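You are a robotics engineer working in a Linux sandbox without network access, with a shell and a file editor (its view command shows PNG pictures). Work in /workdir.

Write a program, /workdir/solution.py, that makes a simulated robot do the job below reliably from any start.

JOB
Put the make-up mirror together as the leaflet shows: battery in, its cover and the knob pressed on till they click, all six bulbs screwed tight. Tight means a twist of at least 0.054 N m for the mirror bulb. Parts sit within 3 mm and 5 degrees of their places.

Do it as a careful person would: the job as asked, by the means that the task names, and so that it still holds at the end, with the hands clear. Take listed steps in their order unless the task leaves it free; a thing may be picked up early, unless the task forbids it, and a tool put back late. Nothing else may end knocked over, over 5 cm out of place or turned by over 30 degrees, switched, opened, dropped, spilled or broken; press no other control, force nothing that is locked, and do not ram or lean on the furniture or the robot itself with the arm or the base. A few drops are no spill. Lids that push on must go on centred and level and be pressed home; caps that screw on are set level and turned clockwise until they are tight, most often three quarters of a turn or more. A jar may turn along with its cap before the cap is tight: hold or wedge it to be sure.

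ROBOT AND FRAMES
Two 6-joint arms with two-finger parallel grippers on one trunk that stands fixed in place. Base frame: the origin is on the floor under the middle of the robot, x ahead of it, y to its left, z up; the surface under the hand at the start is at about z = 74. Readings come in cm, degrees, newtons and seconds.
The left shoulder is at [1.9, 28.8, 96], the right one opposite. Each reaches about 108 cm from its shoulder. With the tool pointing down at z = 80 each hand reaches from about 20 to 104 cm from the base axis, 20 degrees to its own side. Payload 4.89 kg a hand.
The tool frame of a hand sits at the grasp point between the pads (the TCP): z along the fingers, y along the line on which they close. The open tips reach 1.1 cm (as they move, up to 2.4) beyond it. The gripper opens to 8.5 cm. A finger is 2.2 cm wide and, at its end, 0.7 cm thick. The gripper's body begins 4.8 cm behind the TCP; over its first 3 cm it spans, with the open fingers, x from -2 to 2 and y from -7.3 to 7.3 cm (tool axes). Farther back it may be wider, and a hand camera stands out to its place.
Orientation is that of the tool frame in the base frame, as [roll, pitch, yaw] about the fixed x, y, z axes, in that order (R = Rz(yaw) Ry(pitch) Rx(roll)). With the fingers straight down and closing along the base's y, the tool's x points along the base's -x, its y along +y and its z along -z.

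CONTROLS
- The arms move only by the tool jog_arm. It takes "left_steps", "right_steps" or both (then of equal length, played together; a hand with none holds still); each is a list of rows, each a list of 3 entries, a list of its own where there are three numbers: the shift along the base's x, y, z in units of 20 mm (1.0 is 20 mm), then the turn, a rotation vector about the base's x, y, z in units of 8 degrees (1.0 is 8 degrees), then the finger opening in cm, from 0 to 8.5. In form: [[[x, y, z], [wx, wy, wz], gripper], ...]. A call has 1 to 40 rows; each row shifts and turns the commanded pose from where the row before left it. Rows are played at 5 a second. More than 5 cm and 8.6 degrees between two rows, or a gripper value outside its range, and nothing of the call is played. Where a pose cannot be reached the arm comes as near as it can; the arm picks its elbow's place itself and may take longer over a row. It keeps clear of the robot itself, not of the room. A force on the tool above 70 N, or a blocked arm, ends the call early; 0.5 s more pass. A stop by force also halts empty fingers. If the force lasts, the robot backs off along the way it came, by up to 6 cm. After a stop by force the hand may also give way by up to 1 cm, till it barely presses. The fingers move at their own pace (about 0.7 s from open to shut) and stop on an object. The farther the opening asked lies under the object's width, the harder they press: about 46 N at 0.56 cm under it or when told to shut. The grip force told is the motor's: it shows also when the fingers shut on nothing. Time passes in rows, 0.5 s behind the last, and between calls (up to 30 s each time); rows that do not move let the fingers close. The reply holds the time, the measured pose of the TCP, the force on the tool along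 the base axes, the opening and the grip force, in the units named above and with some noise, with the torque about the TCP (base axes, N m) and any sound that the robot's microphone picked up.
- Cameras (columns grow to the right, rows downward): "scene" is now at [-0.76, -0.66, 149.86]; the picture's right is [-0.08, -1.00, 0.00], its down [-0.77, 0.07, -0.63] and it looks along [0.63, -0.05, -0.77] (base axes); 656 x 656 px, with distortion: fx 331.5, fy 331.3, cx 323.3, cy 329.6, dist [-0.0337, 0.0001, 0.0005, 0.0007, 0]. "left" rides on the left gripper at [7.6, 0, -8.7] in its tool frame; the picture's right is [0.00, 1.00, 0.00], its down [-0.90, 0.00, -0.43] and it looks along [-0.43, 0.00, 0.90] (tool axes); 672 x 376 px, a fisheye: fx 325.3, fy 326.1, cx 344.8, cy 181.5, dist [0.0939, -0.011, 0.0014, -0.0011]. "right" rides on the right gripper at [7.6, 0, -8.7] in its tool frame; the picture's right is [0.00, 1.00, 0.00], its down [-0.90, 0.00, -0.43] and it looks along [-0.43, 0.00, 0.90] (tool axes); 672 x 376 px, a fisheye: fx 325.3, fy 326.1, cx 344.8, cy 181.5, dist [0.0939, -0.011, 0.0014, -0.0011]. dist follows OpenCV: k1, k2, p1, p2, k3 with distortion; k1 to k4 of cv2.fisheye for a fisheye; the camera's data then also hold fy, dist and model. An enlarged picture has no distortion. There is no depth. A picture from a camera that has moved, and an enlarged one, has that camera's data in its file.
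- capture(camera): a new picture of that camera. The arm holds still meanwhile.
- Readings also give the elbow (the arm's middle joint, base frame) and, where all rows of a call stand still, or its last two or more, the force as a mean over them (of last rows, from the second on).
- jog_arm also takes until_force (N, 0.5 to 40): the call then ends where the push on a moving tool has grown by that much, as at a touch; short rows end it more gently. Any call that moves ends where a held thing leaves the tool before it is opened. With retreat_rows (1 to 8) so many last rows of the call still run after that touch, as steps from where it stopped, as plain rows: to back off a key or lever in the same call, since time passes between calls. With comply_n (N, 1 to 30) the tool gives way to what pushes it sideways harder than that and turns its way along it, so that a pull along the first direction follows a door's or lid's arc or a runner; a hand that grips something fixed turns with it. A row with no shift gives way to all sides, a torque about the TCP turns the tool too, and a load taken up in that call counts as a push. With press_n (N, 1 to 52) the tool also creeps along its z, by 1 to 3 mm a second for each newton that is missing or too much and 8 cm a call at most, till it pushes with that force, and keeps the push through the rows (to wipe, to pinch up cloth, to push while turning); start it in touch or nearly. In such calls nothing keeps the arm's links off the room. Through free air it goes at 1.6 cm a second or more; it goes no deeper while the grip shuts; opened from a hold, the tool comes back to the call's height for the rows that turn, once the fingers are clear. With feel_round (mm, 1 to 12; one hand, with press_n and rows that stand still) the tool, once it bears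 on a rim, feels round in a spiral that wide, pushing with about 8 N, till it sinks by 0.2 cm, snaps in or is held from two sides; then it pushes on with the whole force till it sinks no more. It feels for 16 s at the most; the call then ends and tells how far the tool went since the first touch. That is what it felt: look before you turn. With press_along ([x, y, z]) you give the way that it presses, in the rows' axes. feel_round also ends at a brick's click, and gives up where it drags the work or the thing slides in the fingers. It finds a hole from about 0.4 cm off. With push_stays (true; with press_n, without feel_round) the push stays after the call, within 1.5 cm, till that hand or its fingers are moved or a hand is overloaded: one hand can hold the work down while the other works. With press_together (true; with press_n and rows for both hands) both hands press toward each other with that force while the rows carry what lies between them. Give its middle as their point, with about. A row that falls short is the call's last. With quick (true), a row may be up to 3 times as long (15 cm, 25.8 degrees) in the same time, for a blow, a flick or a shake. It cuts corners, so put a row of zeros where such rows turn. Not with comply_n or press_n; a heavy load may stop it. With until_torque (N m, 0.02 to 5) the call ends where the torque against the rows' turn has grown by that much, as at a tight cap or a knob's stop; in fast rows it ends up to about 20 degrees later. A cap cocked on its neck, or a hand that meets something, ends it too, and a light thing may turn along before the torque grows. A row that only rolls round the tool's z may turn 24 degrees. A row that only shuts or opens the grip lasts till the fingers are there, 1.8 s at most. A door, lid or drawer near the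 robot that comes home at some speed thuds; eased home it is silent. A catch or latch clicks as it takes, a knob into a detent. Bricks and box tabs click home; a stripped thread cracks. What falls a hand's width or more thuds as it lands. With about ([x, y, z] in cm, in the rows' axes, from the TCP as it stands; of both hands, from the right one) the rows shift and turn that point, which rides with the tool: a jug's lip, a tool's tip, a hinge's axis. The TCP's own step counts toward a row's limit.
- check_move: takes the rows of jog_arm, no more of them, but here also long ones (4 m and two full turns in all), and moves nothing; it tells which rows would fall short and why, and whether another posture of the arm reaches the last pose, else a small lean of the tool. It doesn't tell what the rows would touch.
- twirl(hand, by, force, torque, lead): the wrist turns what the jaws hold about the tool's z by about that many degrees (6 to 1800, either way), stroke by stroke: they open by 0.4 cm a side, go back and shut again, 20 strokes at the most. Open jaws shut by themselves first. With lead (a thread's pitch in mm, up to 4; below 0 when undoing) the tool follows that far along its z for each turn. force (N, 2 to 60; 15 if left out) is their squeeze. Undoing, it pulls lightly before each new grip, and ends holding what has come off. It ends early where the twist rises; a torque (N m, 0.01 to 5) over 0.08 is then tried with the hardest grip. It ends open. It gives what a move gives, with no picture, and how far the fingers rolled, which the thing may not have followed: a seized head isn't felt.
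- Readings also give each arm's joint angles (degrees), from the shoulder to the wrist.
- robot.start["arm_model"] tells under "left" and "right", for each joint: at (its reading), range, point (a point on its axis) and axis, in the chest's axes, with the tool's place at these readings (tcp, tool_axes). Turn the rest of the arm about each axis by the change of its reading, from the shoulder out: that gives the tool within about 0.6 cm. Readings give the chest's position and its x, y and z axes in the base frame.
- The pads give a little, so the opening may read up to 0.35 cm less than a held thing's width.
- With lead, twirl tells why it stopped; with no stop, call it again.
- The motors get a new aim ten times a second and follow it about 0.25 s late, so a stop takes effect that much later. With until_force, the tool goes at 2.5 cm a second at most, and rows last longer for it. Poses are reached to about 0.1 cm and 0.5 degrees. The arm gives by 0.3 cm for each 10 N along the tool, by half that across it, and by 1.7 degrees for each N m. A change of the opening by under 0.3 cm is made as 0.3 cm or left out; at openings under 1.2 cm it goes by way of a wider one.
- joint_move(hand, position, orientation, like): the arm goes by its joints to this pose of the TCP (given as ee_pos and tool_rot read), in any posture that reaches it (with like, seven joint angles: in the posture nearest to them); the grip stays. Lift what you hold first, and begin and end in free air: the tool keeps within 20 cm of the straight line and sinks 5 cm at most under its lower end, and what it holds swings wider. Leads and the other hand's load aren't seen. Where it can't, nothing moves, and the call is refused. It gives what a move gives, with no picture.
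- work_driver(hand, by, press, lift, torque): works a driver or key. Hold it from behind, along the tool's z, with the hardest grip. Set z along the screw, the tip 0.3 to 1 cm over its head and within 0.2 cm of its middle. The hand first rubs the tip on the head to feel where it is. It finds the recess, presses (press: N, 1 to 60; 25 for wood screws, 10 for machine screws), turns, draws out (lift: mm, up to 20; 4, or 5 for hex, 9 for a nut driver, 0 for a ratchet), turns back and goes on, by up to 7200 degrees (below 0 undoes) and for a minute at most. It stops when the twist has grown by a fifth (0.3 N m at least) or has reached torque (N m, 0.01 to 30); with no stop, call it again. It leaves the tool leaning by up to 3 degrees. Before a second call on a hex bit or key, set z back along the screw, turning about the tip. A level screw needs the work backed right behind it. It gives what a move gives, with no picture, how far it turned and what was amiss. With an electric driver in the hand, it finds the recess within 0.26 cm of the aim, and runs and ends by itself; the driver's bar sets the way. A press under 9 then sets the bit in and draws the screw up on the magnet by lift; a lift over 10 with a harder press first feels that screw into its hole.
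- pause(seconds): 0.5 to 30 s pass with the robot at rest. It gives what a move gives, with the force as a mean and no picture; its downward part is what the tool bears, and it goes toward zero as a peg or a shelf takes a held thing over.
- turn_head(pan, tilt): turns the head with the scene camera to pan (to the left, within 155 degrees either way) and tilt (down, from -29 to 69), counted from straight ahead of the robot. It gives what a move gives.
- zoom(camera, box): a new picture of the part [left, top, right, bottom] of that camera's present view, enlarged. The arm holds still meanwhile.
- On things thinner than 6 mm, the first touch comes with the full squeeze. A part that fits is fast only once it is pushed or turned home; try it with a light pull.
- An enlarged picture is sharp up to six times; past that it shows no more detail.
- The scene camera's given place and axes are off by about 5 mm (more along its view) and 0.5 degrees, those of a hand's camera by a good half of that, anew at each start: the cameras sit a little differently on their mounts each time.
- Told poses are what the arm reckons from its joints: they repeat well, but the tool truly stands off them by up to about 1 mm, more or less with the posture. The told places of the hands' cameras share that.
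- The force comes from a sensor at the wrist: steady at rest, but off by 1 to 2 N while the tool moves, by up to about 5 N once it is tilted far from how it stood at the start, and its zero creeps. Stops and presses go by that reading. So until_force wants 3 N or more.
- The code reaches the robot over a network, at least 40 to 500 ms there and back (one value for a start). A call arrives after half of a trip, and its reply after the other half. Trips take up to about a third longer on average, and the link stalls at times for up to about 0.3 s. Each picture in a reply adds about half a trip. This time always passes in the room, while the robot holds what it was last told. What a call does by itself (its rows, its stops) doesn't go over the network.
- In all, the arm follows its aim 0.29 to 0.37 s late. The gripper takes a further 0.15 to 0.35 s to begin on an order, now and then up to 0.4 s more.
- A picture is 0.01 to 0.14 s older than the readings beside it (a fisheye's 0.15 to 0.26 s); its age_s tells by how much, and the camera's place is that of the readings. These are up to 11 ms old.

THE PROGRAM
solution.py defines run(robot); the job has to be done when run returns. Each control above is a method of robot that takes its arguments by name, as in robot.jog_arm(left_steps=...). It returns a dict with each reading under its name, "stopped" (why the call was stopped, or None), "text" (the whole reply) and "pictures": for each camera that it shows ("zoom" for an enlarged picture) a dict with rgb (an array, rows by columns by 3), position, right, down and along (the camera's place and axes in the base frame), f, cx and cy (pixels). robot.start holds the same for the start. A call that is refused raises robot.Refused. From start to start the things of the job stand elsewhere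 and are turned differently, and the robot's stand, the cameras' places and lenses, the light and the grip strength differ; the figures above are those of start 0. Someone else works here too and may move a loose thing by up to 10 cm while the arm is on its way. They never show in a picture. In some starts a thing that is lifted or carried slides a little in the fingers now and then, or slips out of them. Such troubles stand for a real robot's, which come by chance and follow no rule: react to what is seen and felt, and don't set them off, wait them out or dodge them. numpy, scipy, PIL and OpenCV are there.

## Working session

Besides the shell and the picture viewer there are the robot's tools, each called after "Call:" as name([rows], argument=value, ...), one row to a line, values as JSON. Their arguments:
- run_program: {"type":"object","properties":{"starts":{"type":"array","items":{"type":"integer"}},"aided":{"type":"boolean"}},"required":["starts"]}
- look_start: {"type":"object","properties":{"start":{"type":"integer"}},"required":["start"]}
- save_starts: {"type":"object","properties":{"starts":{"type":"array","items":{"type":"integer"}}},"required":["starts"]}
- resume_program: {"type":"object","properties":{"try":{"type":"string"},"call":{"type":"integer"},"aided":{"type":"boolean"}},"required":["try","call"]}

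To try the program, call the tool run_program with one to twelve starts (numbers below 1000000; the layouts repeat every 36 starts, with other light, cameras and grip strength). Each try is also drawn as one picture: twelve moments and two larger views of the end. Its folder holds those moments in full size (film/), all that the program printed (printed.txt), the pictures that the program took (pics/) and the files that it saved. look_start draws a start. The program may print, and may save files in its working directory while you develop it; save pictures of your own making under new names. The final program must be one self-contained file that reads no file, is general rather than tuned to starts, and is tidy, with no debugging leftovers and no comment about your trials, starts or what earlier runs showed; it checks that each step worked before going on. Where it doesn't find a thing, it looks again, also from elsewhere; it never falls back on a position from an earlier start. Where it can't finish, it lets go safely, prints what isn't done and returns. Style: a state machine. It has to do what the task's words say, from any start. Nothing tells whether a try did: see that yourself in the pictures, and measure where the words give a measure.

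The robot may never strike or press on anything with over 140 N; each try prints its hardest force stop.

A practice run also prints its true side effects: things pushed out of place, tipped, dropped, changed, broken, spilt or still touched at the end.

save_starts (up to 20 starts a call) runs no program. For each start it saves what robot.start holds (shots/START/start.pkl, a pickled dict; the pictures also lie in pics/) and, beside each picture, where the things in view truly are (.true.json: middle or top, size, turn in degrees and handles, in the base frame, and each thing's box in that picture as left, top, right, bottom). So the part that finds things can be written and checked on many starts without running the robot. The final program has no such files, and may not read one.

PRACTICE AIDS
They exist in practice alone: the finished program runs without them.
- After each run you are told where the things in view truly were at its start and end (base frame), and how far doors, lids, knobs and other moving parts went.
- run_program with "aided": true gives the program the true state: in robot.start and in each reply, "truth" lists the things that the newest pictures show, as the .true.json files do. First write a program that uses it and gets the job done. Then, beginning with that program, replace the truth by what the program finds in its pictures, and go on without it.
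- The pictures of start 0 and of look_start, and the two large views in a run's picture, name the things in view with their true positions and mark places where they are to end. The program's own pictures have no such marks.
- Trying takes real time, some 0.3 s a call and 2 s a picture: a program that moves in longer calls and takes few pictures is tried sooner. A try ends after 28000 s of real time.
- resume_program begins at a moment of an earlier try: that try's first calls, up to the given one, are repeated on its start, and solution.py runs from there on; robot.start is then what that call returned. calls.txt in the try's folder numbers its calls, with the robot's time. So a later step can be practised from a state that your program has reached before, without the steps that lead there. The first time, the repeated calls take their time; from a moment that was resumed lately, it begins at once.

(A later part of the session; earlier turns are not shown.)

```bash
cd /workdir; cat dev/build.sh; cat dev/x6.py; wc -l dev/src/*.py solution.py
```

```text
#!/bin/bash
cd /workdir
if [ "$1" = final ]; then cat dev/src/*.py | grep -v '# DEV$' > solution.py; else cat dev/src/*.py dev/note.py > solution.py; fi
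python -m py_compile solution.py && wc -l solution.py

# stress test: drop parts on purpose
_look = Worker.look_at_goal; _sock = Worker.look_at_socket; _dropped = []
def _drop(w, tag):
    _dropped.append(tag); note('DROP', tag); print('DROP', tag)
    r = np.random.default_rng(int(abs(w.arms.robot.start['left_ee_pos'][0]) * 100) + len(_dropped))
    w.arms.play(w.hand, (*r.normal(0, r.choice([0.3, 1.5, 3]), 2).clip(-4, 4), r.uniform(0, 1.5), 0, 0, 0), 1)
    w.arms.grip(w.hand, opening_for(w.width) + 0.5); w.check_hold()
def look(w, goal):
    k = w.held.kind
    if k in COUNT and k not in _dropped and goal.place: _drop(w, k)
    _look(w, goal)
def sock(w, index, pulled=0.0):
    if w.held and 'socket' not in _dropped: _drop(w, 'socket')
    _sock(w, index, pulled)
Worker.look_at_goal = look; Worker.look_at_socket = sock
MOST_SETBACKS = 12
_open = Job.open_sockets
def run(robot):
    note.start(robot); job = Job(robot); note.worker = job.worker
    k = int(abs(robot.start['left_ee_pos'][0]) * 100) % 4
    Job.open_sockets = lambda s: [i for i in _open(s) if i == k]
    try: return job.run()
    finally: note.end()
   356 dev/src/a_geom.py
   154 dev/src/b_kit.py
   290 dev/src/c_plan.py
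   351 dev/src/d_see.py
   173 dev/src/da_find.py
   129 dev/src/e_arms.py
   562 dev/src/f_work.py
   211 dev/src/g_job.py
  2270 solution.py
  4496 total
```

```bash
cd /workdir; dev/build.sh; cat dev/x6.py >> solution.py; python -m py_compile solution.py; cat dev/src/g_job.py
```

```text
2270 solution.py


# ---------------------------------------------------------------- the state machine

MOST_MOVES = 70
MOST_SETBACKS = 30


class Job:
    """Each state does one step and gives the state to go on with.

    A state whose work is done already just passes on, so after a setback the job runs through them anew.
    """

    def __init__(self, robot):
        self.worker = Worker(robot)
        self.scene = self.worker.scene
        self.views = []         # pictures from above, until the leaflet has been measured in them
        self.tries_to_free = 0

    def run(self):
        state, setbacks = self.locate, 0
        while state and setbacks < MOST_SETBACKS and self.worker.moves < MOST_MOVES:
            try:
                state = state()
            except Setback as setback:
                print(f'{state.__name__}: {setback}')
                note('SETBACK', state.__name__, setback)  # DEV
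                state, setbacks = self.recover, setbacks + 1
        self.finish()

    # -- states

    def locate(self):
        if not self.scene.things:
            self.views = self.worker.locate()
        return self.calibrate

    def calibrate(self):
        for hand in reversed(HANDS):
            if hand not in self.worker.calibrated:
                self.worker.calibrate(hand)
        return self.survey

    def survey(self):
        for thing in self.scene.things:
            if thing.lost:
                self.worker.find_again(thing)
        views = self.worker.survey()
        if self.views:
            for view in self.views:
                view.correct(self.worker.arms.mount_error[view.hand])
            self.scene.one('leaflet').pose, _ = find_leaflet(self.views + views, self.scene.one('board').pose)
            self.views = []
            note('things', items=[(t.kind, t.pose) for t in self.scene.things[1:]])  # DEV
        return self.insert_battery

    def insert_battery(self):
        return self.press_cover if self.seat('battery') else self.insert_battery

    def press_cover(self):
        return self.press_knob if self.seat('cover') and self.press('cover') else self.press_cover

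    def press_knob(self):
        return self.stand_bulbs if self.seat('knob') and self.press('knob') else self.press_knob

    def stand_bulbs(self):
        """Stands the bulbs in their rings, from where they can be taken end on, while the frame is out of the way."""
        scene = self.scene
        if scene.one('frame').place is None and scene.lying_bulbs():
            if (self.move_one_of(scene.lying_bulbs(), scene.standing_goals)
                    or self.shift_foot(scene.foot_place([0], FOOT_ASIDE, Scene.frees_a_bulb))):
                return self.stand_bulbs
        return self.place_foot

    def place_foot(self):
        """Measures the foot anew, and shifts it a little if the arms could not get at all sockets as it stands."""
        if self.scene.one('frame').place is None:
            self.worker.find_again(self.scene.one('foot'))
            self.shift_foot(self.scene.better_foot_place())
        return self.raise_frame

    def raise_frame(self):
        return self.screw_bulbs if self.seat('frame') else self.raise_frame

    def screw_bulbs(self):
        frame = self.scene.one('frame')
        for index in self.open_sockets():
            plan = self.scene.screwing(frame.pose, index)
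            if plan is None:
                continue
            if self.scene.at(('socket', index)):
                self.worker.tighten(index, plan)
            elif self.fetch_bulb(plan):
                self.worker.start_thread(index)
            return self.screw_bulbs
        return None

    def recover(self):
        """Empties the hand."""
        if self.worker.held:
            self.tries_to_free += 1
            self.worker.check_hold()
            if self.tries_to_free > 3:
                self.worker.set_down()
            self.worker.set_aside()
        self.tries_to_free = 0
        return self.locate

    def finish(self):
        """Lets go of everything, draws both arms back and tells what is not done."""
        for step in [self.recover] * 4 + [self.worker.park]:
            try:
                step()
            except Setback as setback:
                print(f'finish: {setback}')
        left = [kind for kind in SEAT if not self.is_done(kind)] + [f'bulb {i + 1}' for i in self.open_sockets()]
        print('Not done: ' + ', '.join(left) if left else 'The mirror is put together.')

    # -- what the states share

    def is_done(self, kind):
        thing = self.scene.one(kind)
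        return thing is not None and thing.place == 'seat' and (thing.fast or kind in ('battery', 'frame'))

    def open_sockets(self):
        bulbs = [self.scene.at(('socket', index)) for index in range(len(SOCKETS))]
        return [index for index, bulb in enumerate(bulbs) if bulb is None or not bulb.fast]

    def seat(self, kind):
        """Brings a part to its seat on the foot, or a step nearer to that; tells whether it is there."""
        thing = self.scene.one(kind)
        if thing is None:
            raise Setback(f'the {kind} was not found')
        if thing.place is None and not self.move_one_of([thing], lambda _: self.scene.seat_goals(kind)):
            self.make_way(thing)
        return thing.place == 'seat'

    def press(self, kind):
        thing = self.scene.one(kind)
        if not thing.fast:
            self.worker.press(thing)
        return thing.fast

    def move_one_of(self, things, goals_for):
        """Takes the handiest of the things to one of its goals, or else to where that can be done from."""
        for parks in (PARKS[:1], PARKS[1:]):
            plans = [(self.scene.transfer(thing, goals_for(thing), parks=parks), thing) for thing in things]
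            if any(plan for plan, _ in plans):
                plan, thing = min((option for option in plans if option[0]), key=lambda option: option[0].cost)
                goals = goals_for(thing)
                self.worker.take(thing, plan)
                self.worker.put(goals)
                return True
        for thing in things:
            plan = self.scene.relay(thing, goals_for(thing))
            if plan:
                self.worker.take(thing, plan)
                self.worker.put([plan.goal])
                return True
        return False

    def shift_foot(self, goal):
        """Takes the foot to a goal, if there is one, and tells whether it did."""
        foot = self.scene.one('foot')
        if goal is None or not self.move_one_of([foot], lambda _: [goal]):
            return False
        foot.lost = True
        self.worker.find_again(foot)
        return True

    def make_way(self, thing):
        """Moves the nearest loose part away from a thing that no hand can get at."""
        def away(other):
            rings = self.scene.standing_goals(other) if other.kind == 'bulb' else []
            return rings or [goal for goal in self.scene.resting_goals(other) if distance(goal.pose, thing.pose) > 12]

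        loose = [other for other in self.scene.things if other.kind in COUNT and other is not thing
                 and other.place is None and distance(other.pose, thing.pose) < 20]
        for other in sorted(loose, key=lambda other: distance(other.pose, thing.pose)):
            if self.move_one_of([other], away):
                return
        raise self.worker.lose(thing, 'cannot be reached')

    def fetch_bulb(self, screwing):
        """Takes a standing bulb with the hand that is to screw it in, or first brings one within its reach."""
        scene = self.scene

        def lifting(bulb, ring):
            source = bulb.pose if bulb.place == ('ring', ring) else scene.ring_pose(ring)
            return scene.transfer(bulb, scene.ring_goals([ring]), [screwing.hand], [screwing.park], source)

        spare = [bulb for bulb in scene.every('bulb') if bulb.place is None or bulb.place[0] == 'ring']
        if not spare:
            raise Setback('a bulb was not found')
        plans = [(lifting(bulb, bulb.place[1]), bulb) for bulb in spare if bulb.place]
        if any(plan for plan, _ in plans):
            plan, bulb = min((option for option in plans if option[0]), key=lambda option: option[0].cost)
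            self.worker.take(bulb, plan)
            return True
        handy = {bulb: [ring for ring in scene.free_rings(bulb) if lifting(bulb, ring)] for bulb in spare}
        if not self.move_one_of(spare, lambda bulb: scene.ring_goals(handy[bulb])):
            raise self.worker.lose(spare[0], 'cannot be reached')
        return False


def run(robot):
    note.start(robot); job = Job(robot); note.worker = job.worker; note.restore(job.worker)  # DEV
    try: return job.run()  # DEV
    finally: note.end()  # DEV
    Job(robot).run()
```

```bash
cd /workdir; sed -n 1,290p dev/src/f_work.py
```

```text
# ---------------------------------------------------------------- the steps of the job

SURVEY_SPOTS = np.array([(8, -3), (33, 2), (20, 14), (-6, 10), (-14, -10), (20, -14), (44, -10), (42, 22), (-35, 5)])
# How far above its place a part may come to rest and still count as being in it.
ENGAGED = {'battery': 0.3, 'cover': 0.45, 'knob': 0.3, 'bulb': 0.55, 'frame': 1.0}
NUDGES = [(0, 0), (0.17, 0), (-0.17, 0), (0, 0.17), (0, -0.17)]
TIGHT = 0.075           # N m; the job asks for 0.054
PITCH = 0.3
THREAD_START = 0.35     # how deep a bulb's tip goes into a socket before it has to be turned
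FIRST_TURN = (75, 240)  # the least and the most that a bulb is turned before it is let go
PULL = 1.5              # N that a bulb has to bear before it is let go


class Worker:
    """The steps of the job. Each checks its result, and raises a Setback if that is wrong."""

    def __init__(self, robot):
        self.arms, self.scene = Arms(robot), Scene()
        self.hand = HANDS[0]        # the hand at work,
        self.held = None            # the thing in it,
        self.hold = None            # that thing's pose in the tool frame
        self.width = None           # and the width by which it is held
        self.last_seen = None       # where a lost part was last seen
        self.calibrated = []
        self.moves = 0              # how often a thing was taken
        self.rng = np.random.default_rng(0)

    # -- moving

    def space(self, hand, more=()):
        carried = self.held if hand == self.hand else None
        load = placed(self.hold, BLOCKS[carried.kind]) if carried else []
        return Space(hand, self.scene.blocks(carried) + list(more), self.arms.joints(OTHER[hand]),
                     self.arms.opening(hand), load)

    def route(self, hand, q):
        """A way to these joint angles; a longer one leads up first and passes over whatever may lie about."""
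        start, near, high = self.arms.joints(hand), self.space(hand), self.space(hand, self.scene.clutter())
        if np.isnan(q).any():
            return None
        direct = near.route(start, q) if np.abs(q - start).max() <= 15 else None
        if direct is not None or near.gaps(q)[0] < -0.45:
            return direct
        for space in (high, near):
            ends = [near.way_out(end, space) for end in (start, q)]
            across = None if any(end is None for end in ends) else space.route(*ends)
            if across is not None:
                return [start, *across, q]
        return near.route(start, q)

    def travel(self, hand, q):
        """Goes to these joint angles; where the arm strays from the way, that is planned anew."""
        pace = 0.5 if self.held and self.held.kind in ('frame', 'foot') else 1.0
        for attempt in range(3):
            route = self.route(hand, q)
            if route is None:
                break
            if self.arms.follow(hand, route, pace / (1 + attempt)):
                return
            note('strayed', self.arms.joints(hand), np.array(route))  # DEV
        raise Setback(f'there is no free way for the {hand} arm')

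    def reach(self, tool, sign):
        self.travel(self.hand, backward(self.hand, tool, sign)[0])

    def farthest_behind(self, tool, sign, most):
        """The pose farthest back along the fingers, by `most` at the most, for which the arm has room."""
        tools = tool @ motion([(0, 0, -back, 0, 0, 0) for back in np.arange(most, 1.5, -0.5)])
        return tools[np.argmax(self.space(self.hand).rate(tools[:, None], sign)[0] >= 0)]

    def release(self, width):
        """Opens the jaws a little wider than a thing and draws them back from it."""
        arms, hand = self.arms, self.hand
        arms.grip(hand, opening_for(width))
        arms.line(hand, self.farthest_behind(arms.tool(hand), np.sign(arms.joints(hand)[4]), 3.5), 0.5, 1)

    def take_turn(self, hand, park=PARKS[0]):
        """Makes this the hand at work, with the other one parked."""
        if np.abs(self.arms.joints(OTHER[hand]) - park).max() > 5:
            if park is not PARKS[0] or self.route(OTHER[hand], park) is None:
                self.travel(hand, PARKS[0])
            self.travel(OTHER[hand], park)
        self.hand = hand

    def park(self):
        self.travel(self.hand, PARKS[0])
        self.travel(OTHER[self.hand], PARKS[0])

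    # -- looking

    def locate(self):
        """Finds board, foot, frame and leaflet from high above."""
        for hand in HANDS:
            tool = self.arms.tool(hand)
            self.arms.line(hand, shift(0, 0, max(110 - tool[2, 3], 0)) @ tool, 4)
        views = []
        for change in ([0, 0, 0, 0, 0, 0], [0, 0, 0, 22, 0, 0], [-25, 0, 0, 0, 0, -25], [20, 0, 0, -15, 0, 20]):
            for hand in HANDS:
                self.travel(hand, PARKS[0] + change)
                views.append(self.arms.picture(hand))
            board, quality = find_board(views)
            note('board', quality, board)  # DEV
            if quality > GOOD_FIT + 0.1:
                break
        if quality < GOOD_FIT - 0.1:
            raise Setback('the parts board was not found')
        self.scene.things = [Thing('board', board), Thing('foot', board @ FOOT_ON_BOARD),
                             Thing('frame', board @ FRAME_IN_CRADLE), Thing('leaflet', find_leaflet(views, board)[0])]
        return views

    def calibrate(self, hand):
        """Learns how the hand's camera is mounted, by turning it round over the board."""
        board, foot, frame = (self.scene.one(kind) for kind in ('board', 'foot', 'frame'))
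        self.take_turn(hand)
        space = self.space(hand, self.scene.clutter())
        for spot in [(0, -3), (8, -3), (15, -2), (23, -2), (30, -4)]:
            q = backward(hand, board.pose @ shift(*spot, 14) @ turn(X, 180), 1.0)[0]
            stations = np.array([[*q[:5], roll] for roll in (-120, 0, 120)])
            if not workable(stations).all() or q[2] < 16 or space.gaps(stations).min() < 1:
                continue
            views = []
            for q in stations:
                self.travel(hand, q)
                views.append(self.arms.picture(hand))
            error, poses, quality = calibrate(views, [foot, board], [foot, frame])
            note('calibrate', hand, quality, step_between(CAMERA, error @ CAMERA), items=[('foot', poses[0])])  # DEV
            if quality > GOOD_FIT:
                self.arms.mount_error[hand] = error
                foot.pose, board.pose = poses
                frame.pose = board.pose @ FRAME_IN_CRADLE
                self.calibrated.append(hand)
                return
        self.scene.things, self.calibrated = [], []
        raise Setback(f'the {hand} camera does not show the board where it seemed to be')

    def look_down_on(self, spot):
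        """A picture from above a spot of the board, or None if no hand can get there."""
        ways = list(product((0, 15, 30), range(0, 360, 45)))
        tools = np.array([self.scene.one('board').pose @ shift(*spot, 0) @ turn(Z, heading) @ turn(X, 180 - lean)
                          @ shift(0, 3, -36) @ inverse(CAMERA) for lean, heading in ways])
        dislike = [lean / 15 + 0.5 * (heading % 180 > 0) for lean, heading in ways]
        options = []
        for hand in HANDS:
            space = Space(hand, self.scene.blocks() + self.scene.clutter(), PARKS[0], 8.5)
            cost, _, q = postures(space, tools[:, None], -1.0)
            cost += dislike + effort(q, self.arms.joints(hand)) + (hand != self.hand)
            options.append((cost.min(), hand, q[cost.argmin()]))
        cost, hand, q = min(options, key=lambda option: option[0])
        if not np.isfinite(cost):
            return None
        self.take_turn(hand)
        self.travel(hand, q)
        if self.arms.jaws[hand] < 8.4:
            self.arms.grip(hand, 8.5)
        return self.arms.picture(hand)

    def spot_of(self, pose):
        return moved(inverse(self.scene.one('board').pose), pose[:3, 3])[:2]

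    def missing(self):
        return [kind for kind, count in COUNT.items() if len(self.scene.every(kind)) < count]

    def survey(self):
        """Looks from one spot after the other until all loose parts are known; gives the views."""
        spots = SURVEY_SPOTS
        if self.last_seen is not None:
            near = self.spot_of(self.last_seen)
            spots = [near, *sorted(spots + self.rng.uniform(-4, 4, spots.shape), key=lambda s: np.hypot(*(s - near)))]
        views = []
        for spot in spots:
            view = self.look_down_on(spot) if self.missing() else None
            if view is None:
                continue
            views.append(view)
            note('survey', spot, view=view)  # DEV
            for kind in self.missing():
                misses = 0
                for point in likely_spots(view, self.scene, kind, self.last_seen is not None):
                    thing = recognise(self.arms.enlarged(self.hand, point, 5.5), self.scene, kind, point)
                    misses += thing is None
                    self.scene.things += [thing] if thing else []
                    if kind not in self.missing() or misses == 2:
                        break
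        self.last_seen = self.scene.one('foot').pose
        return views

    def find_again(self, thing):
        """Looks for the foot or the frame around where it was."""
        for aside in ((0, 0), (7, -7), (-7, -7)):
            view = self.look_down_on(self.spot_of(thing.pose) + aside)
            pose, quality = find_moved(view, self.scene, thing) if view else (None, 0)
            note('find again', thing.kind, quality, view=view, items=[(thing.kind, pose)] if view else [])  # DEV
            if quality > GOOD_FIT + 0.1:
                return self.scene.update(thing, pose)
        raise Setback(f'the {thing.kind} was not found')

    def lose(self, thing, why):
        """Forgets where a thing is, so that it is looked for again."""
        if thing is self.held:
            self.scene.update(thing, self.arms.tool(self.hand) @ self.hold)
            self.held = None
        self.last_seen, thing.lost, thing.place = thing.pose, True, None
        if thing.kind in COUNT:
            self.scene.things.remove(thing)
        return Setback(f'the {thing.kind} {why}')

    def look_again_at(self, thing):
        """Measures a thing from close by."""
        blockers = self.scene.blockers(thing)
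        if thing.kind in ('frame', 'foot'):
            view = self.arms.picture(self.hand)
            pose, quality = fit_large(view, thing.kind, [thing.pose], blockers)
        else:
            view = self.arms.enlarged(self.hand, thing.pose[:3, 3], 6.0)
            if thing.place is None:
                pose, quality = fit_loose(view, self.scene, thing.kind, [thing.pose], blockers)
            else:
                pose, quality = fit([view], SHAPE[thing.kind], thing.pose, (0.15, 0.15, 0.02, 1, 1, 0), blockers)
        note('again', thing.kind, quality, step_between(thing.pose, pose), view=view, items=[(thing.kind, pose)])  # DEV
        if quality < GOOD_FIT or (thing.place is not None and distance(pose, thing.pose) > 0.6):
            raise self.lose(thing, 'is not where it was')
        self.scene.update(thing, pose)

    def look_at_held(self, view):
        """Measures how the held thing sits between the pads, be it as it was taken or after a slide."""
        kind, tool = self.held.kind, self.arms.tool(self.hand)
        about = tool @ shift(*self.hold[:3, 3]) if kind in COUNT else tool
        doubt = (0.15, 0.03, 0.1, 3, 4, 3) if kind == 'bulb' else (0.15, 0.03, 0.02, 0.1, 0.2, 0.3)
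        slide = np.array([0.55, 0, 0.45, 0, 10, 0])
        blockers = [(bulb.pose, SHAPE['bulb']) for bulb in self.scene.every('bulb') if bulb is not self.held]
        pose, quality = fit([view], SHAPE[kind], tool @ self.hold, doubt, blockers, about)
        slid, slid_quality = fit([view], SHAPE[kind], tool @ self.hold, doubt + slide, blockers, about)
        note('held', kind, quality, slid_quality, step_between(self.hold, inverse(tool) @ pose), step_between(self.hold, inverse(tool) @ slid), view=view, items=[(kind, pose), (kind, slid)])  # DEV
        if slid_quality > quality + (0.08 if kind in SIZE else 0.05 if kind == 'bulb' else 0):
            pose, quality = slid, slid_quality
        if quality < 0.3:
            raise Setback(f'the {kind} cannot be made out between the fingers')
        self.hold = inverse(tool) @ pose

    def look_at_goal(self, goal):
        """Measures the held thing, and under it the thing that is to take it."""
        held, base = self.held, goal.base
        view = (self.arms.enlarged(self.hand, goal.pose[:3, 3], 9) if held.kind in COUNT
                else self.arms.picture(self.hand))
        self.look_at_held(view)
        if goal.place is None or held.kind == 'frame':      # the frame hides the foot
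            return
        blockers = self.scene.blockers(base, held) + [(view.tool @ self.hold, SHAPE[held.kind])]
        seen, quality = fit([view], SHAPE[base.kind], base.pose, (0.25, 0.25, 0, 0, 0, 0.6), blockers,
                            shift(*goal.pose[:3, 3]))
        note('base', base.kind, quality, step_between(base.pose, seen), view=view, items=[(base.kind, seen)])  # DEV
        if quality > GOOD_FIT:
            self.scene.update(base, seen)
        elif held.kind in SIZE:
            base.lost = True
            raise Setback('the foot is not where it was')

    # -- taking and putting

    def check_hold(self):
        if abs(self.arms.opening(self.hand) - self.width) > 0.6 or self.arms.squeeze(self.hand) < 4:
            raise self.lose(self.held, 'is no longer held')

    def take(self, thing, plan):
        """Looks at the thing from close by, grips it and lifts it."""
        arms, hand, grasp = self.arms, plan.hand, plan.grasp
        self.moves += 1
        note('take', thing.kind, hand, plan.cost, grasp.dislike, plan.sign, plan.park[0], plan.goal.place)  # DEV
        self.take_turn(hand, plan.park)
        if arms.jaws[hand] > opening_for(grasp.width):
            arms.grip(hand, opening_for(grasp.width))
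        self.reach(thing.pose @ grasp.look, plan.sign)
        arms.grip(hand, opening_for(grasp.width))
        self.look_again_at(thing)
        space = Space(hand, self.scene.blocks(thing), plan.park, opening_for(grasp.width))
        if space.rate(pick_stations(thing.pose, [grasp]), plan.sign, SLACK)[0][0] < 0:
            raise Setback(f'the {thing.kind} lies differently from what was planned for')
        tool = thing.pose @ grasp.tool
        arms.settle(hand, tool @ shift(0, 0, -2.5), 0.1)
        if arms.line(hand, tool, 0.3, 1, until_force=6):
            arms.line(hand, arms.tool(hand) @ shift(0, 0, -3), 0.7, 1)
            self.scene.snags.append(thing.pose[:3, 3])
            raise self.lose(thing, 'lies differently: the fingers met something')
        arms.settle(hand, tool, 0.08)
        arms.grip(hand, grasp.width - 0.4 if thing.kind == 'bulb' else 0)
        note('gripped', thing.kind, arms.opening(hand), arms.now[hand + '_gripper_force'], arms.force(hand))  # DEV
        self.held, self.width, thing.place = thing, grasp.width, None
        self.hold = inverse(arms.tool(hand)) @ thing.pose
```

```bash
cd /workdir; sed -n 290,570p dev/src/f_work.py
```

```text
        self.hold = inverse(arms.tool(hand)) @ thing.pose
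        self.hold[1, 3] = inverse(grasp.tool)[1, 3]
        self.check_hold()
        arms.line(hand, shift(0, 0, LIFT) @ arms.tool(hand), 0.5, 1)
        self.check_hold()
        if thing.kind not in COUNT:
            self.look_at_held(arms.picture(hand))

    def placing(self, goals):
        """The goal that the hand can best bring its thing to as it is held, and the wrist's sign; or None."""
        space = Space(self.hand, self.scene.blocks(self.held), self.arms.joints(OTHER[self.hand]),
                      opening_for(self.width))
        stations = put_stations(goals, inverse(self.hold))
        cost, sign, q = postures(space, stations, SLACK)
        sight = moved(stations[:, 1], np.linspace(CAMERA[:3, 3], self.hold[:3, 3], 12)[:-2])
        cost += [goal.dislike for goal in goals] + effort(q, self.arms.joints(self.hand))
        cost += np.clip(1.8 - block_gaps(sight, space.blocks).min(1), 0, 3)
        return (goals[cost.argmin()], sign[cost.argmin()]) if np.isfinite(cost.min()) else None

    def put(self, goals):
        """Carries the held thing to one of the goals, lines it up by sight and lets go of it there."""
        thing, nudges, choice = self.held, list(NUDGES), None
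        if thing.kind == 'bulb':        # from higher up the camera sees past the bulbs that stand about
            goals = goals + [replace(goal, hover=goal.hover + 3, dislike=goal.dislike + 0.6) for goal in goals]
        for _ in range(len(NUDGES) + 4):
            choice = (choice and self.placing([choice[0]])) or self.placing(goals)
            if not choice or not nudges:
                break
            goal, sign = choice
            self.reach(self.tool_over(goal, goal.hover), sign)
            self.check_hold()
            self.look_at_goal(goal)
            off = step_between(self.arms.tool(self.hand), self.tool_over(goal, goal.hover))
            if np.abs(off / [1, 1, 1, 6, 6, 6]).max() < 0.5 and self.lower(goal, nudges.pop(0)):
                return self.let_go(goal)
        raise Setback(f'the {thing.kind} could not be brought into its place')

    def set_aside(self):
        """Puts the held thing down where it can be taken up again."""
        thing = self.held
        rings = self.scene.standing_goals(thing) if thing.kind == 'bulb' else []
        self.put(rings if rings and self.placing(rings) else self.scene.resting_goals(thing))

    def set_down(self):
        """Lowers the held thing straight down until it bears, and lets go of it."""
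        arms, hand = self.arms, self.hand
        arms.line(hand, shift(0, 0, TABLE_Z - arms.tool(hand)[2, 3]) @ arms.tool(hand), 0.4, 1, until_force=5)
        setback = self.lose(self.held, 'had to be set down')
        self.release(self.width)
        raise setback

    def tool_over(self, goal, height):
        return shift(0, 0, height) @ goal.pose @ inverse(self.hold)

    def lower(self, goal, nudge):
        """Lowers the held thing until it bears; if it has not gone into its place, lifts it again and says so."""
        arms, hand, kind = self.arms, self.hand, self.held.kind
        across = unit(arms.tool(hand)[:3, 1] * (1, 1, 0))
        aside = shift(*(nudge[0] * np.cross(across, Z) + nudge[1] * across))

        def above():
            return arms.tool(hand)[2, 3] - self.tool_over(goal, 0)[2, 3]

        arms.settle(hand, aside @ self.tool_over(goal, goal.hover - 0.6), 0.04)
        arms.sounds.clear()
        note('above', arms.force(hand), items=[(kind, arms.tool(hand) @ self.hold)])  # DEV
        arms.line(hand, aside @ self.tool_over(goal, -0.12 if goal.place else -0.6), 0.15, 1, until_force=5)
        note('lowered', above(), arms.force(hand), arms.sounds, items=[(kind, arms.tool(hand) @ self.hold)])  # DEV
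        if goal.place and above() > ENGAGED[kind]:
            arms.play(hand, [], 2, press_n=8, press_along=[0, 0, -1], feel_round=2 if kind == 'bulb' else 3)
            note('felt', above(), step_between(self.tool_over(goal, 0), arms.tool(hand)), arms.force(hand), arms.sounds, items=[(kind, arms.tool(hand) @ self.hold)])  # DEV
            arms.play(hand, (0, 0, 0.2, 0, 0, 0), 1)
        self.check_hold()
        if goal.place is None:
            return True
        if above() < ENGAGED[kind]:
            felt = step_between(self.tool_over(goal, 0), arms.tool(hand))
            self.scene.update(goal.base, shift(*felt[:2], 0) @ goal.base.pose)
            return True
        arms.line(hand, shift(0, 0, goal.hover - above()) @ arms.tool(hand), 0.5, 1)
        return False

    def let_go(self, goal):
        thing = self.held
        self.held, thing.place = None, goal.place
        self.scene.update(thing, goal.base.pose @ SEAT['frame'] if (thing.kind, goal.place) == ('frame', 'seat')
                          else goal.pose)
        self.release(self.width)
        note('let go', self.arms.force(self.hand), self.arms.sounds, items=[(thing.kind, thing.pose)])  # DEV
        if goal.place is not None:
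            self.check_place(thing)

    def check_place(self, thing):
        """Makes sure by sight that a thing sits where it was put."""
        view = (self.arms.enlarged(self.hand, thing.pose[:3, 3], 6) if thing.kind in COUNT
                else self.arms.picture(self.hand))
        about = thing.pose @ shift(0, -11.5 * (thing.kind == 'frame'), 0)
        pose, quality = fit([view], SHAPE[thing.kind], thing.pose, (0.2, 0.2, 0.2, 2, 2, 2),
                            self.scene.blockers(thing), about)
        off = step_between(about, pose @ inverse(thing.pose) @ about)[:3]
        off = abs(off[2]) if thing.kind == 'frame' else np.linalg.norm(off)      # the foot may slide with the frame
        note('placed', thing.kind, quality, off, step_between(thing.pose, pose), view=view, items=[(thing.kind, pose)])  # DEV
        if quality < 0.35 or off > 0.6:
            raise self.lose(thing, 'did not stay in its place')

    def press(self, thing):
        """Presses a part down with the shut fingertips until it clicks."""
        arms, hand, top = self.arms, self.hand, thing.pose @ shift(0, 0, SIZE[thing.kind][2] / 2)
        ways = list(product((0, 12, -12, 25, -25), range(0, 360, 30)))
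        tools = np.array([top @ turn(Z, heading) @ turn(X, 180) @ turn(Y, tilt)
                          @ shift(0.9 * np.sign(tilt), 0, -tip_reach(0)) for tilt, heading in ways])
        stations = np.stack([shift(0, 0, height) @ tools for height in (0.0, 2.0)], 1)
        options = []
        for hand in HANDS:
            cost, sign, q = postures(Space(hand, self.scene.blocks(thing), PARKS[0], 0), stations)
            cost += [abs(tilt) / 8 for tilt, _ in ways] + 2 * effort(q, arms.joints(hand))
            options.append((cost.min(), hand, sign[cost.argmin()], *stations[cost.argmin()]))
        cost, hand, sign, touching, hovering = min(options, key=lambda option: option[0])
        if not np.isfinite(cost):
            raise Setback(f'the {thing.kind} cannot be reached to press it')
        self.take_turn(hand)
        arms.line(hand, shift(0, 0, 1.5) @ arms.tool(hand))
        arms.grip(hand, 0)
        self.reach(hovering, sign)
        arms.settle(hand, hovering, 0.08)
        arms.line(hand, shift(0, 0, -0.3) @ touching, 0.2, until_force=5)
        note('touch', step_between(touching, arms.tool(hand)), arms.force(hand), arms.sounds)  # DEV
        for force in (14, 23, 32, 41, 48, 52):
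            arms.play(hand, [], 6, press_n=force, press_along=[0, 0, -1])
            note('press', force, step_between(touching, arms.tool(hand)), arms.force(hand), arms.sounds)  # DEV
            if arms.clicked():
                break
        arms.settle(hand, hovering, 0.3)
        if not arms.clicked():
            raise self.lose(thing, 'did not click')
        thing.fast = True

    # -- screwing

    def look_at_socket(self, index, pulled=0.0):
        """Measures the standing frame, above all around one socket, and the bulb in the hand.

        The frame stands where it was, or has followed a pull by `pulled`.
        """
        frame, tool = self.scene.one('frame'), self.arms.tool(self.hand)
        mouth = frame.pose @ shift(*SOCKETS[index], SOCKET_MOUTH)
        views = [self.arms.picture(self.hand), self.arms.enlarged(self.hand, moved(mouth, (0, 0, 2)), 4.5)]
        blockers = self.scene.blockers(frame, self.held)
        if self.held:
            self.look_at_held(views[1])
            blockers.append((tool @ self.hold, SHAPE['bulb']))
        for doubt in ((0.3, 0.1, 0.3, 0.6 + 2 * pulled, 1.0, 0.4), (1.2, 0.1, 1.2, 1.0, 5.0, 0.5)):
            seen, quality = best_of(fit(views, SHAPE['frame'], frame.pose @ shift(0, 0, out), doubt, blockers, mouth)
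                                    for out in {0.0, pulled})
            if quality > GOOD_FIT:
                break
        note('socket', index, quality, step_between(mouth, seen @ inverse(frame.pose) @ mouth), view=views[0], items=[('frame', seen)])  # DEV
        note('', view=views[1], items=[('frame', seen)])  # DEV
        if quality < GOOD_FIT:
            self.scene.one('foot').lost = True
            raise Setback('the mirror is not where it was')
        self.scene.update(frame, seen)

    def start_thread(self, index):
        """Sets the held bulb into a socket, turns it until the thread holds it and lets go of it."""
        arms, hand, bulb, frame = self.arms, self.hand, self.held, self.scene.one('frame')
        for nudge in [(0, 0), *NUDGES]:
            stroke = self.scene.stroke(frame.pose, index, hand, arms.joints(OTHER[hand]), inverse(self.hold),
                                       bulb, SLACK)
            note('stroke', index, stroke.sign, stroke.start, stroke.length)  # DEV
            if stroke.length < FIRST_TURN[0]:
                break
            angles = np.arange(0, min(stroke.length, FIRST_TURN[1]) + 1, 7.5)
            start = stroke.start + (stroke.length - angles[-1]) / 2

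            def tool_at(depth, angle=0.0):
                return (in_socket(frame.pose, index, depth) @ shift(*nudge, 0) @ turn(Z, -start - angle)
                        @ inverse(self.hold))

            self.reach(tool_at(-1.5), stroke.sign)
            self.check_hold()
            for _ in range(3):
                before = arms.tool(hand)
                self.look_at_socket(index)
                arms.settle(hand, tool_at(-0.7), 0.04)
                if np.linalg.norm(np.cross(arms.tool(hand)[:3, 3] - before[:3, 3], frame.pose[:3, 2])) < 0.25:
                    break
            if self.turn_in(index, tool_at, angles):
                self.held, bulb.place = None, ('socket', index)
                bulb.pose = in_socket(frame.pose, index, THREAD_START + PITCH * angles[-1] / 360)
                return self.release(GLOBE)
            self.check_hold()
        raise Setback('the bulb did not catch in its socket')

    def depth_in(self, index):
        """How deep the held bulb's tip is in a socket."""
        mouth = in_socket(self.scene.one('frame').pose, index, 0)
        return -(inverse(mouth) @ self.arms.tool(self.hand) @ self.hold)[2, 3]

    def turn_in(self, index, tool_at, angles):
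        """Pushes the bulb lightly on the thread and turns it; unless it then holds on, draws it out again."""
        arms, hand, frame = self.arms, self.hand, self.scene.one('frame')
        outward = frame.pose[:3, 2]
        # The frame gives way to the push, the more so the higher up it is pushed.
        pushed = THREAD_START + 0.1 + 0.008 * (in_socket(frame.pose, index)[2, 3] - BOARD_Z - FOOT_HEIGHT)
        free = arms.steady_force(hand) @ outward
        arms.line(hand, tool_at(pushed), 0.15, 1, until_force=5)
        note('in', self.depth_in(index), pushed, bool(arms.now['stopped']), arms.steady_force(hand) @ outward - free, items=[('bulb', arms.tool(hand) @ self.hold), ('frame', frame.pose)])  # DEV
        if self.depth_in(index) > THREAD_START - 0.2:
            tools = np.array([tool_at(pushed + PITCH * angle / 360, angle) for angle in angles])
            arms.play(hand, step_between(tools[:-1], tools[1:]), 1)
            note('turned', self.depth_in(index), arms.now['stopped'], arms.steady_force(hand) @ outward - free, arms.sounds, items=[('bulb', arms.tool(hand) @ self.hold), ('frame', frame.pose)])  # DEV
            rest = THREAD_START + PITCH * angles[-1] / 360
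            if self.holds_on(index, free, rest):
                arms.line(hand, shift(*(self.depth_in(index) - rest) * outward) @ arms.tool(hand), 0.3, 1)
                return True
        arms.line(hand, shift(*(self.depth_in(index) + 1.5) * outward) @ arms.tool(hand), 0.4, 1, until_force=6)
        return False

    def holds_on(self, index, free, rest):
        """Pulls lightly at the bulb: in the thread it resists, or else the light mirror is seen to follow it."""
        arms, hand, frame = self.arms, self.hand, self.scene.one('frame')
        standing, outward = frame.pose, frame.pose[:3, 2]
        for _ in range(7):
            arms.play(hand, (*0.16 * outward, 0, 0, 0), 1)
            pull = free - arms.steady_force(hand) @ outward
            note('pull', self.depth_in(index), pull)  # DEV
            if pull > PULL:
                return True
        try:
            self.look_at_socket(index, max(rest - 0.1 - self.depth_in(index), 0))
        except Setback:
            return True     # in doubt it is safer to let go than to drag the mirror along
        followed = self.depth_in(index) > 0.1
        note('followed', self.depth_in(index))  # DEV
        self.scene.update(frame, standing)
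        return followed

    def tighten(self, index, plan):
        """Twirls the bulb in a socket until it has twice stood up to the twist."""
        arms, hand, frame, bulb = self.arms, plan.hand, self.scene.one('frame'), self.scene.at(('socket', index))
        depth = -moved(inverse(in_socket(frame.pose, index, 0)), bulb.pose[:3, 3])[2]

        angle = min(plan.length - 2 * STROKE_STEP, 120)

        def tool_at(depth):
            return in_socket(frame.pose, index, depth) @ turn(Z, -plan.start - (plan.length - angle) / 2) @ AXIAL_GRASP

        self.take_turn(hand, plan.park)
        if arms.jaws[hand] != opening_for(GLOBE):
            arms.grip(hand, opening_for(GLOBE))
        self.reach(self.farthest_behind(tool_at(0.5), plan.sign, 4.0), plan.sign)
        self.look_at_socket(index)
        arms.settle(hand, tool_at(-1.5), 0.05)
        stopped, stalls = arms.line(hand, tool_at(depth), 0.4, 1, until_force=6), 0
        total = []  # DEV
        for _ in range(0 if stopped else 18):
            arms.settle(hand, tool_at(depth), 0.08)
            reply = arms.call('twirl', hand=hand, by=float(angle), force=10, torque=TIGHT, lead=10 * PITCH)
            stopped, rolled = reply['stopped'] or '', abs(reply['fingers rolled'])
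            total.append(round(rolled) if not stopped else (round(rolled), stopped[:14]))  # DEV
            depth = min(depth + PITCH * rolled / 360, BULB_TIP - BULB_COLLAR)
            stalls = (stalls + 1 if rolled < 10 else 1) if 'twist' in stopped else 0
            if stalls == 2 or 'nothing' in stopped:
                break
        note('twirled', index, total, depth, arms.sounds, items=[('bulb', in_socket(frame.pose, index)), ('frame', frame.pose)])  # DEV
        self.release(GLOBE)
        bulb.pose = in_socket(frame.pose, index, BULB_TIP - BULB_COLLAR if stalls == 2 else depth)
        self.look_at_socket(index)      # the frame has some play in the foot
        self.check_place(bulb)
        if stalls < 2:
            raise Setback('the bulb did not get tight')
        bulb.fast = True
```

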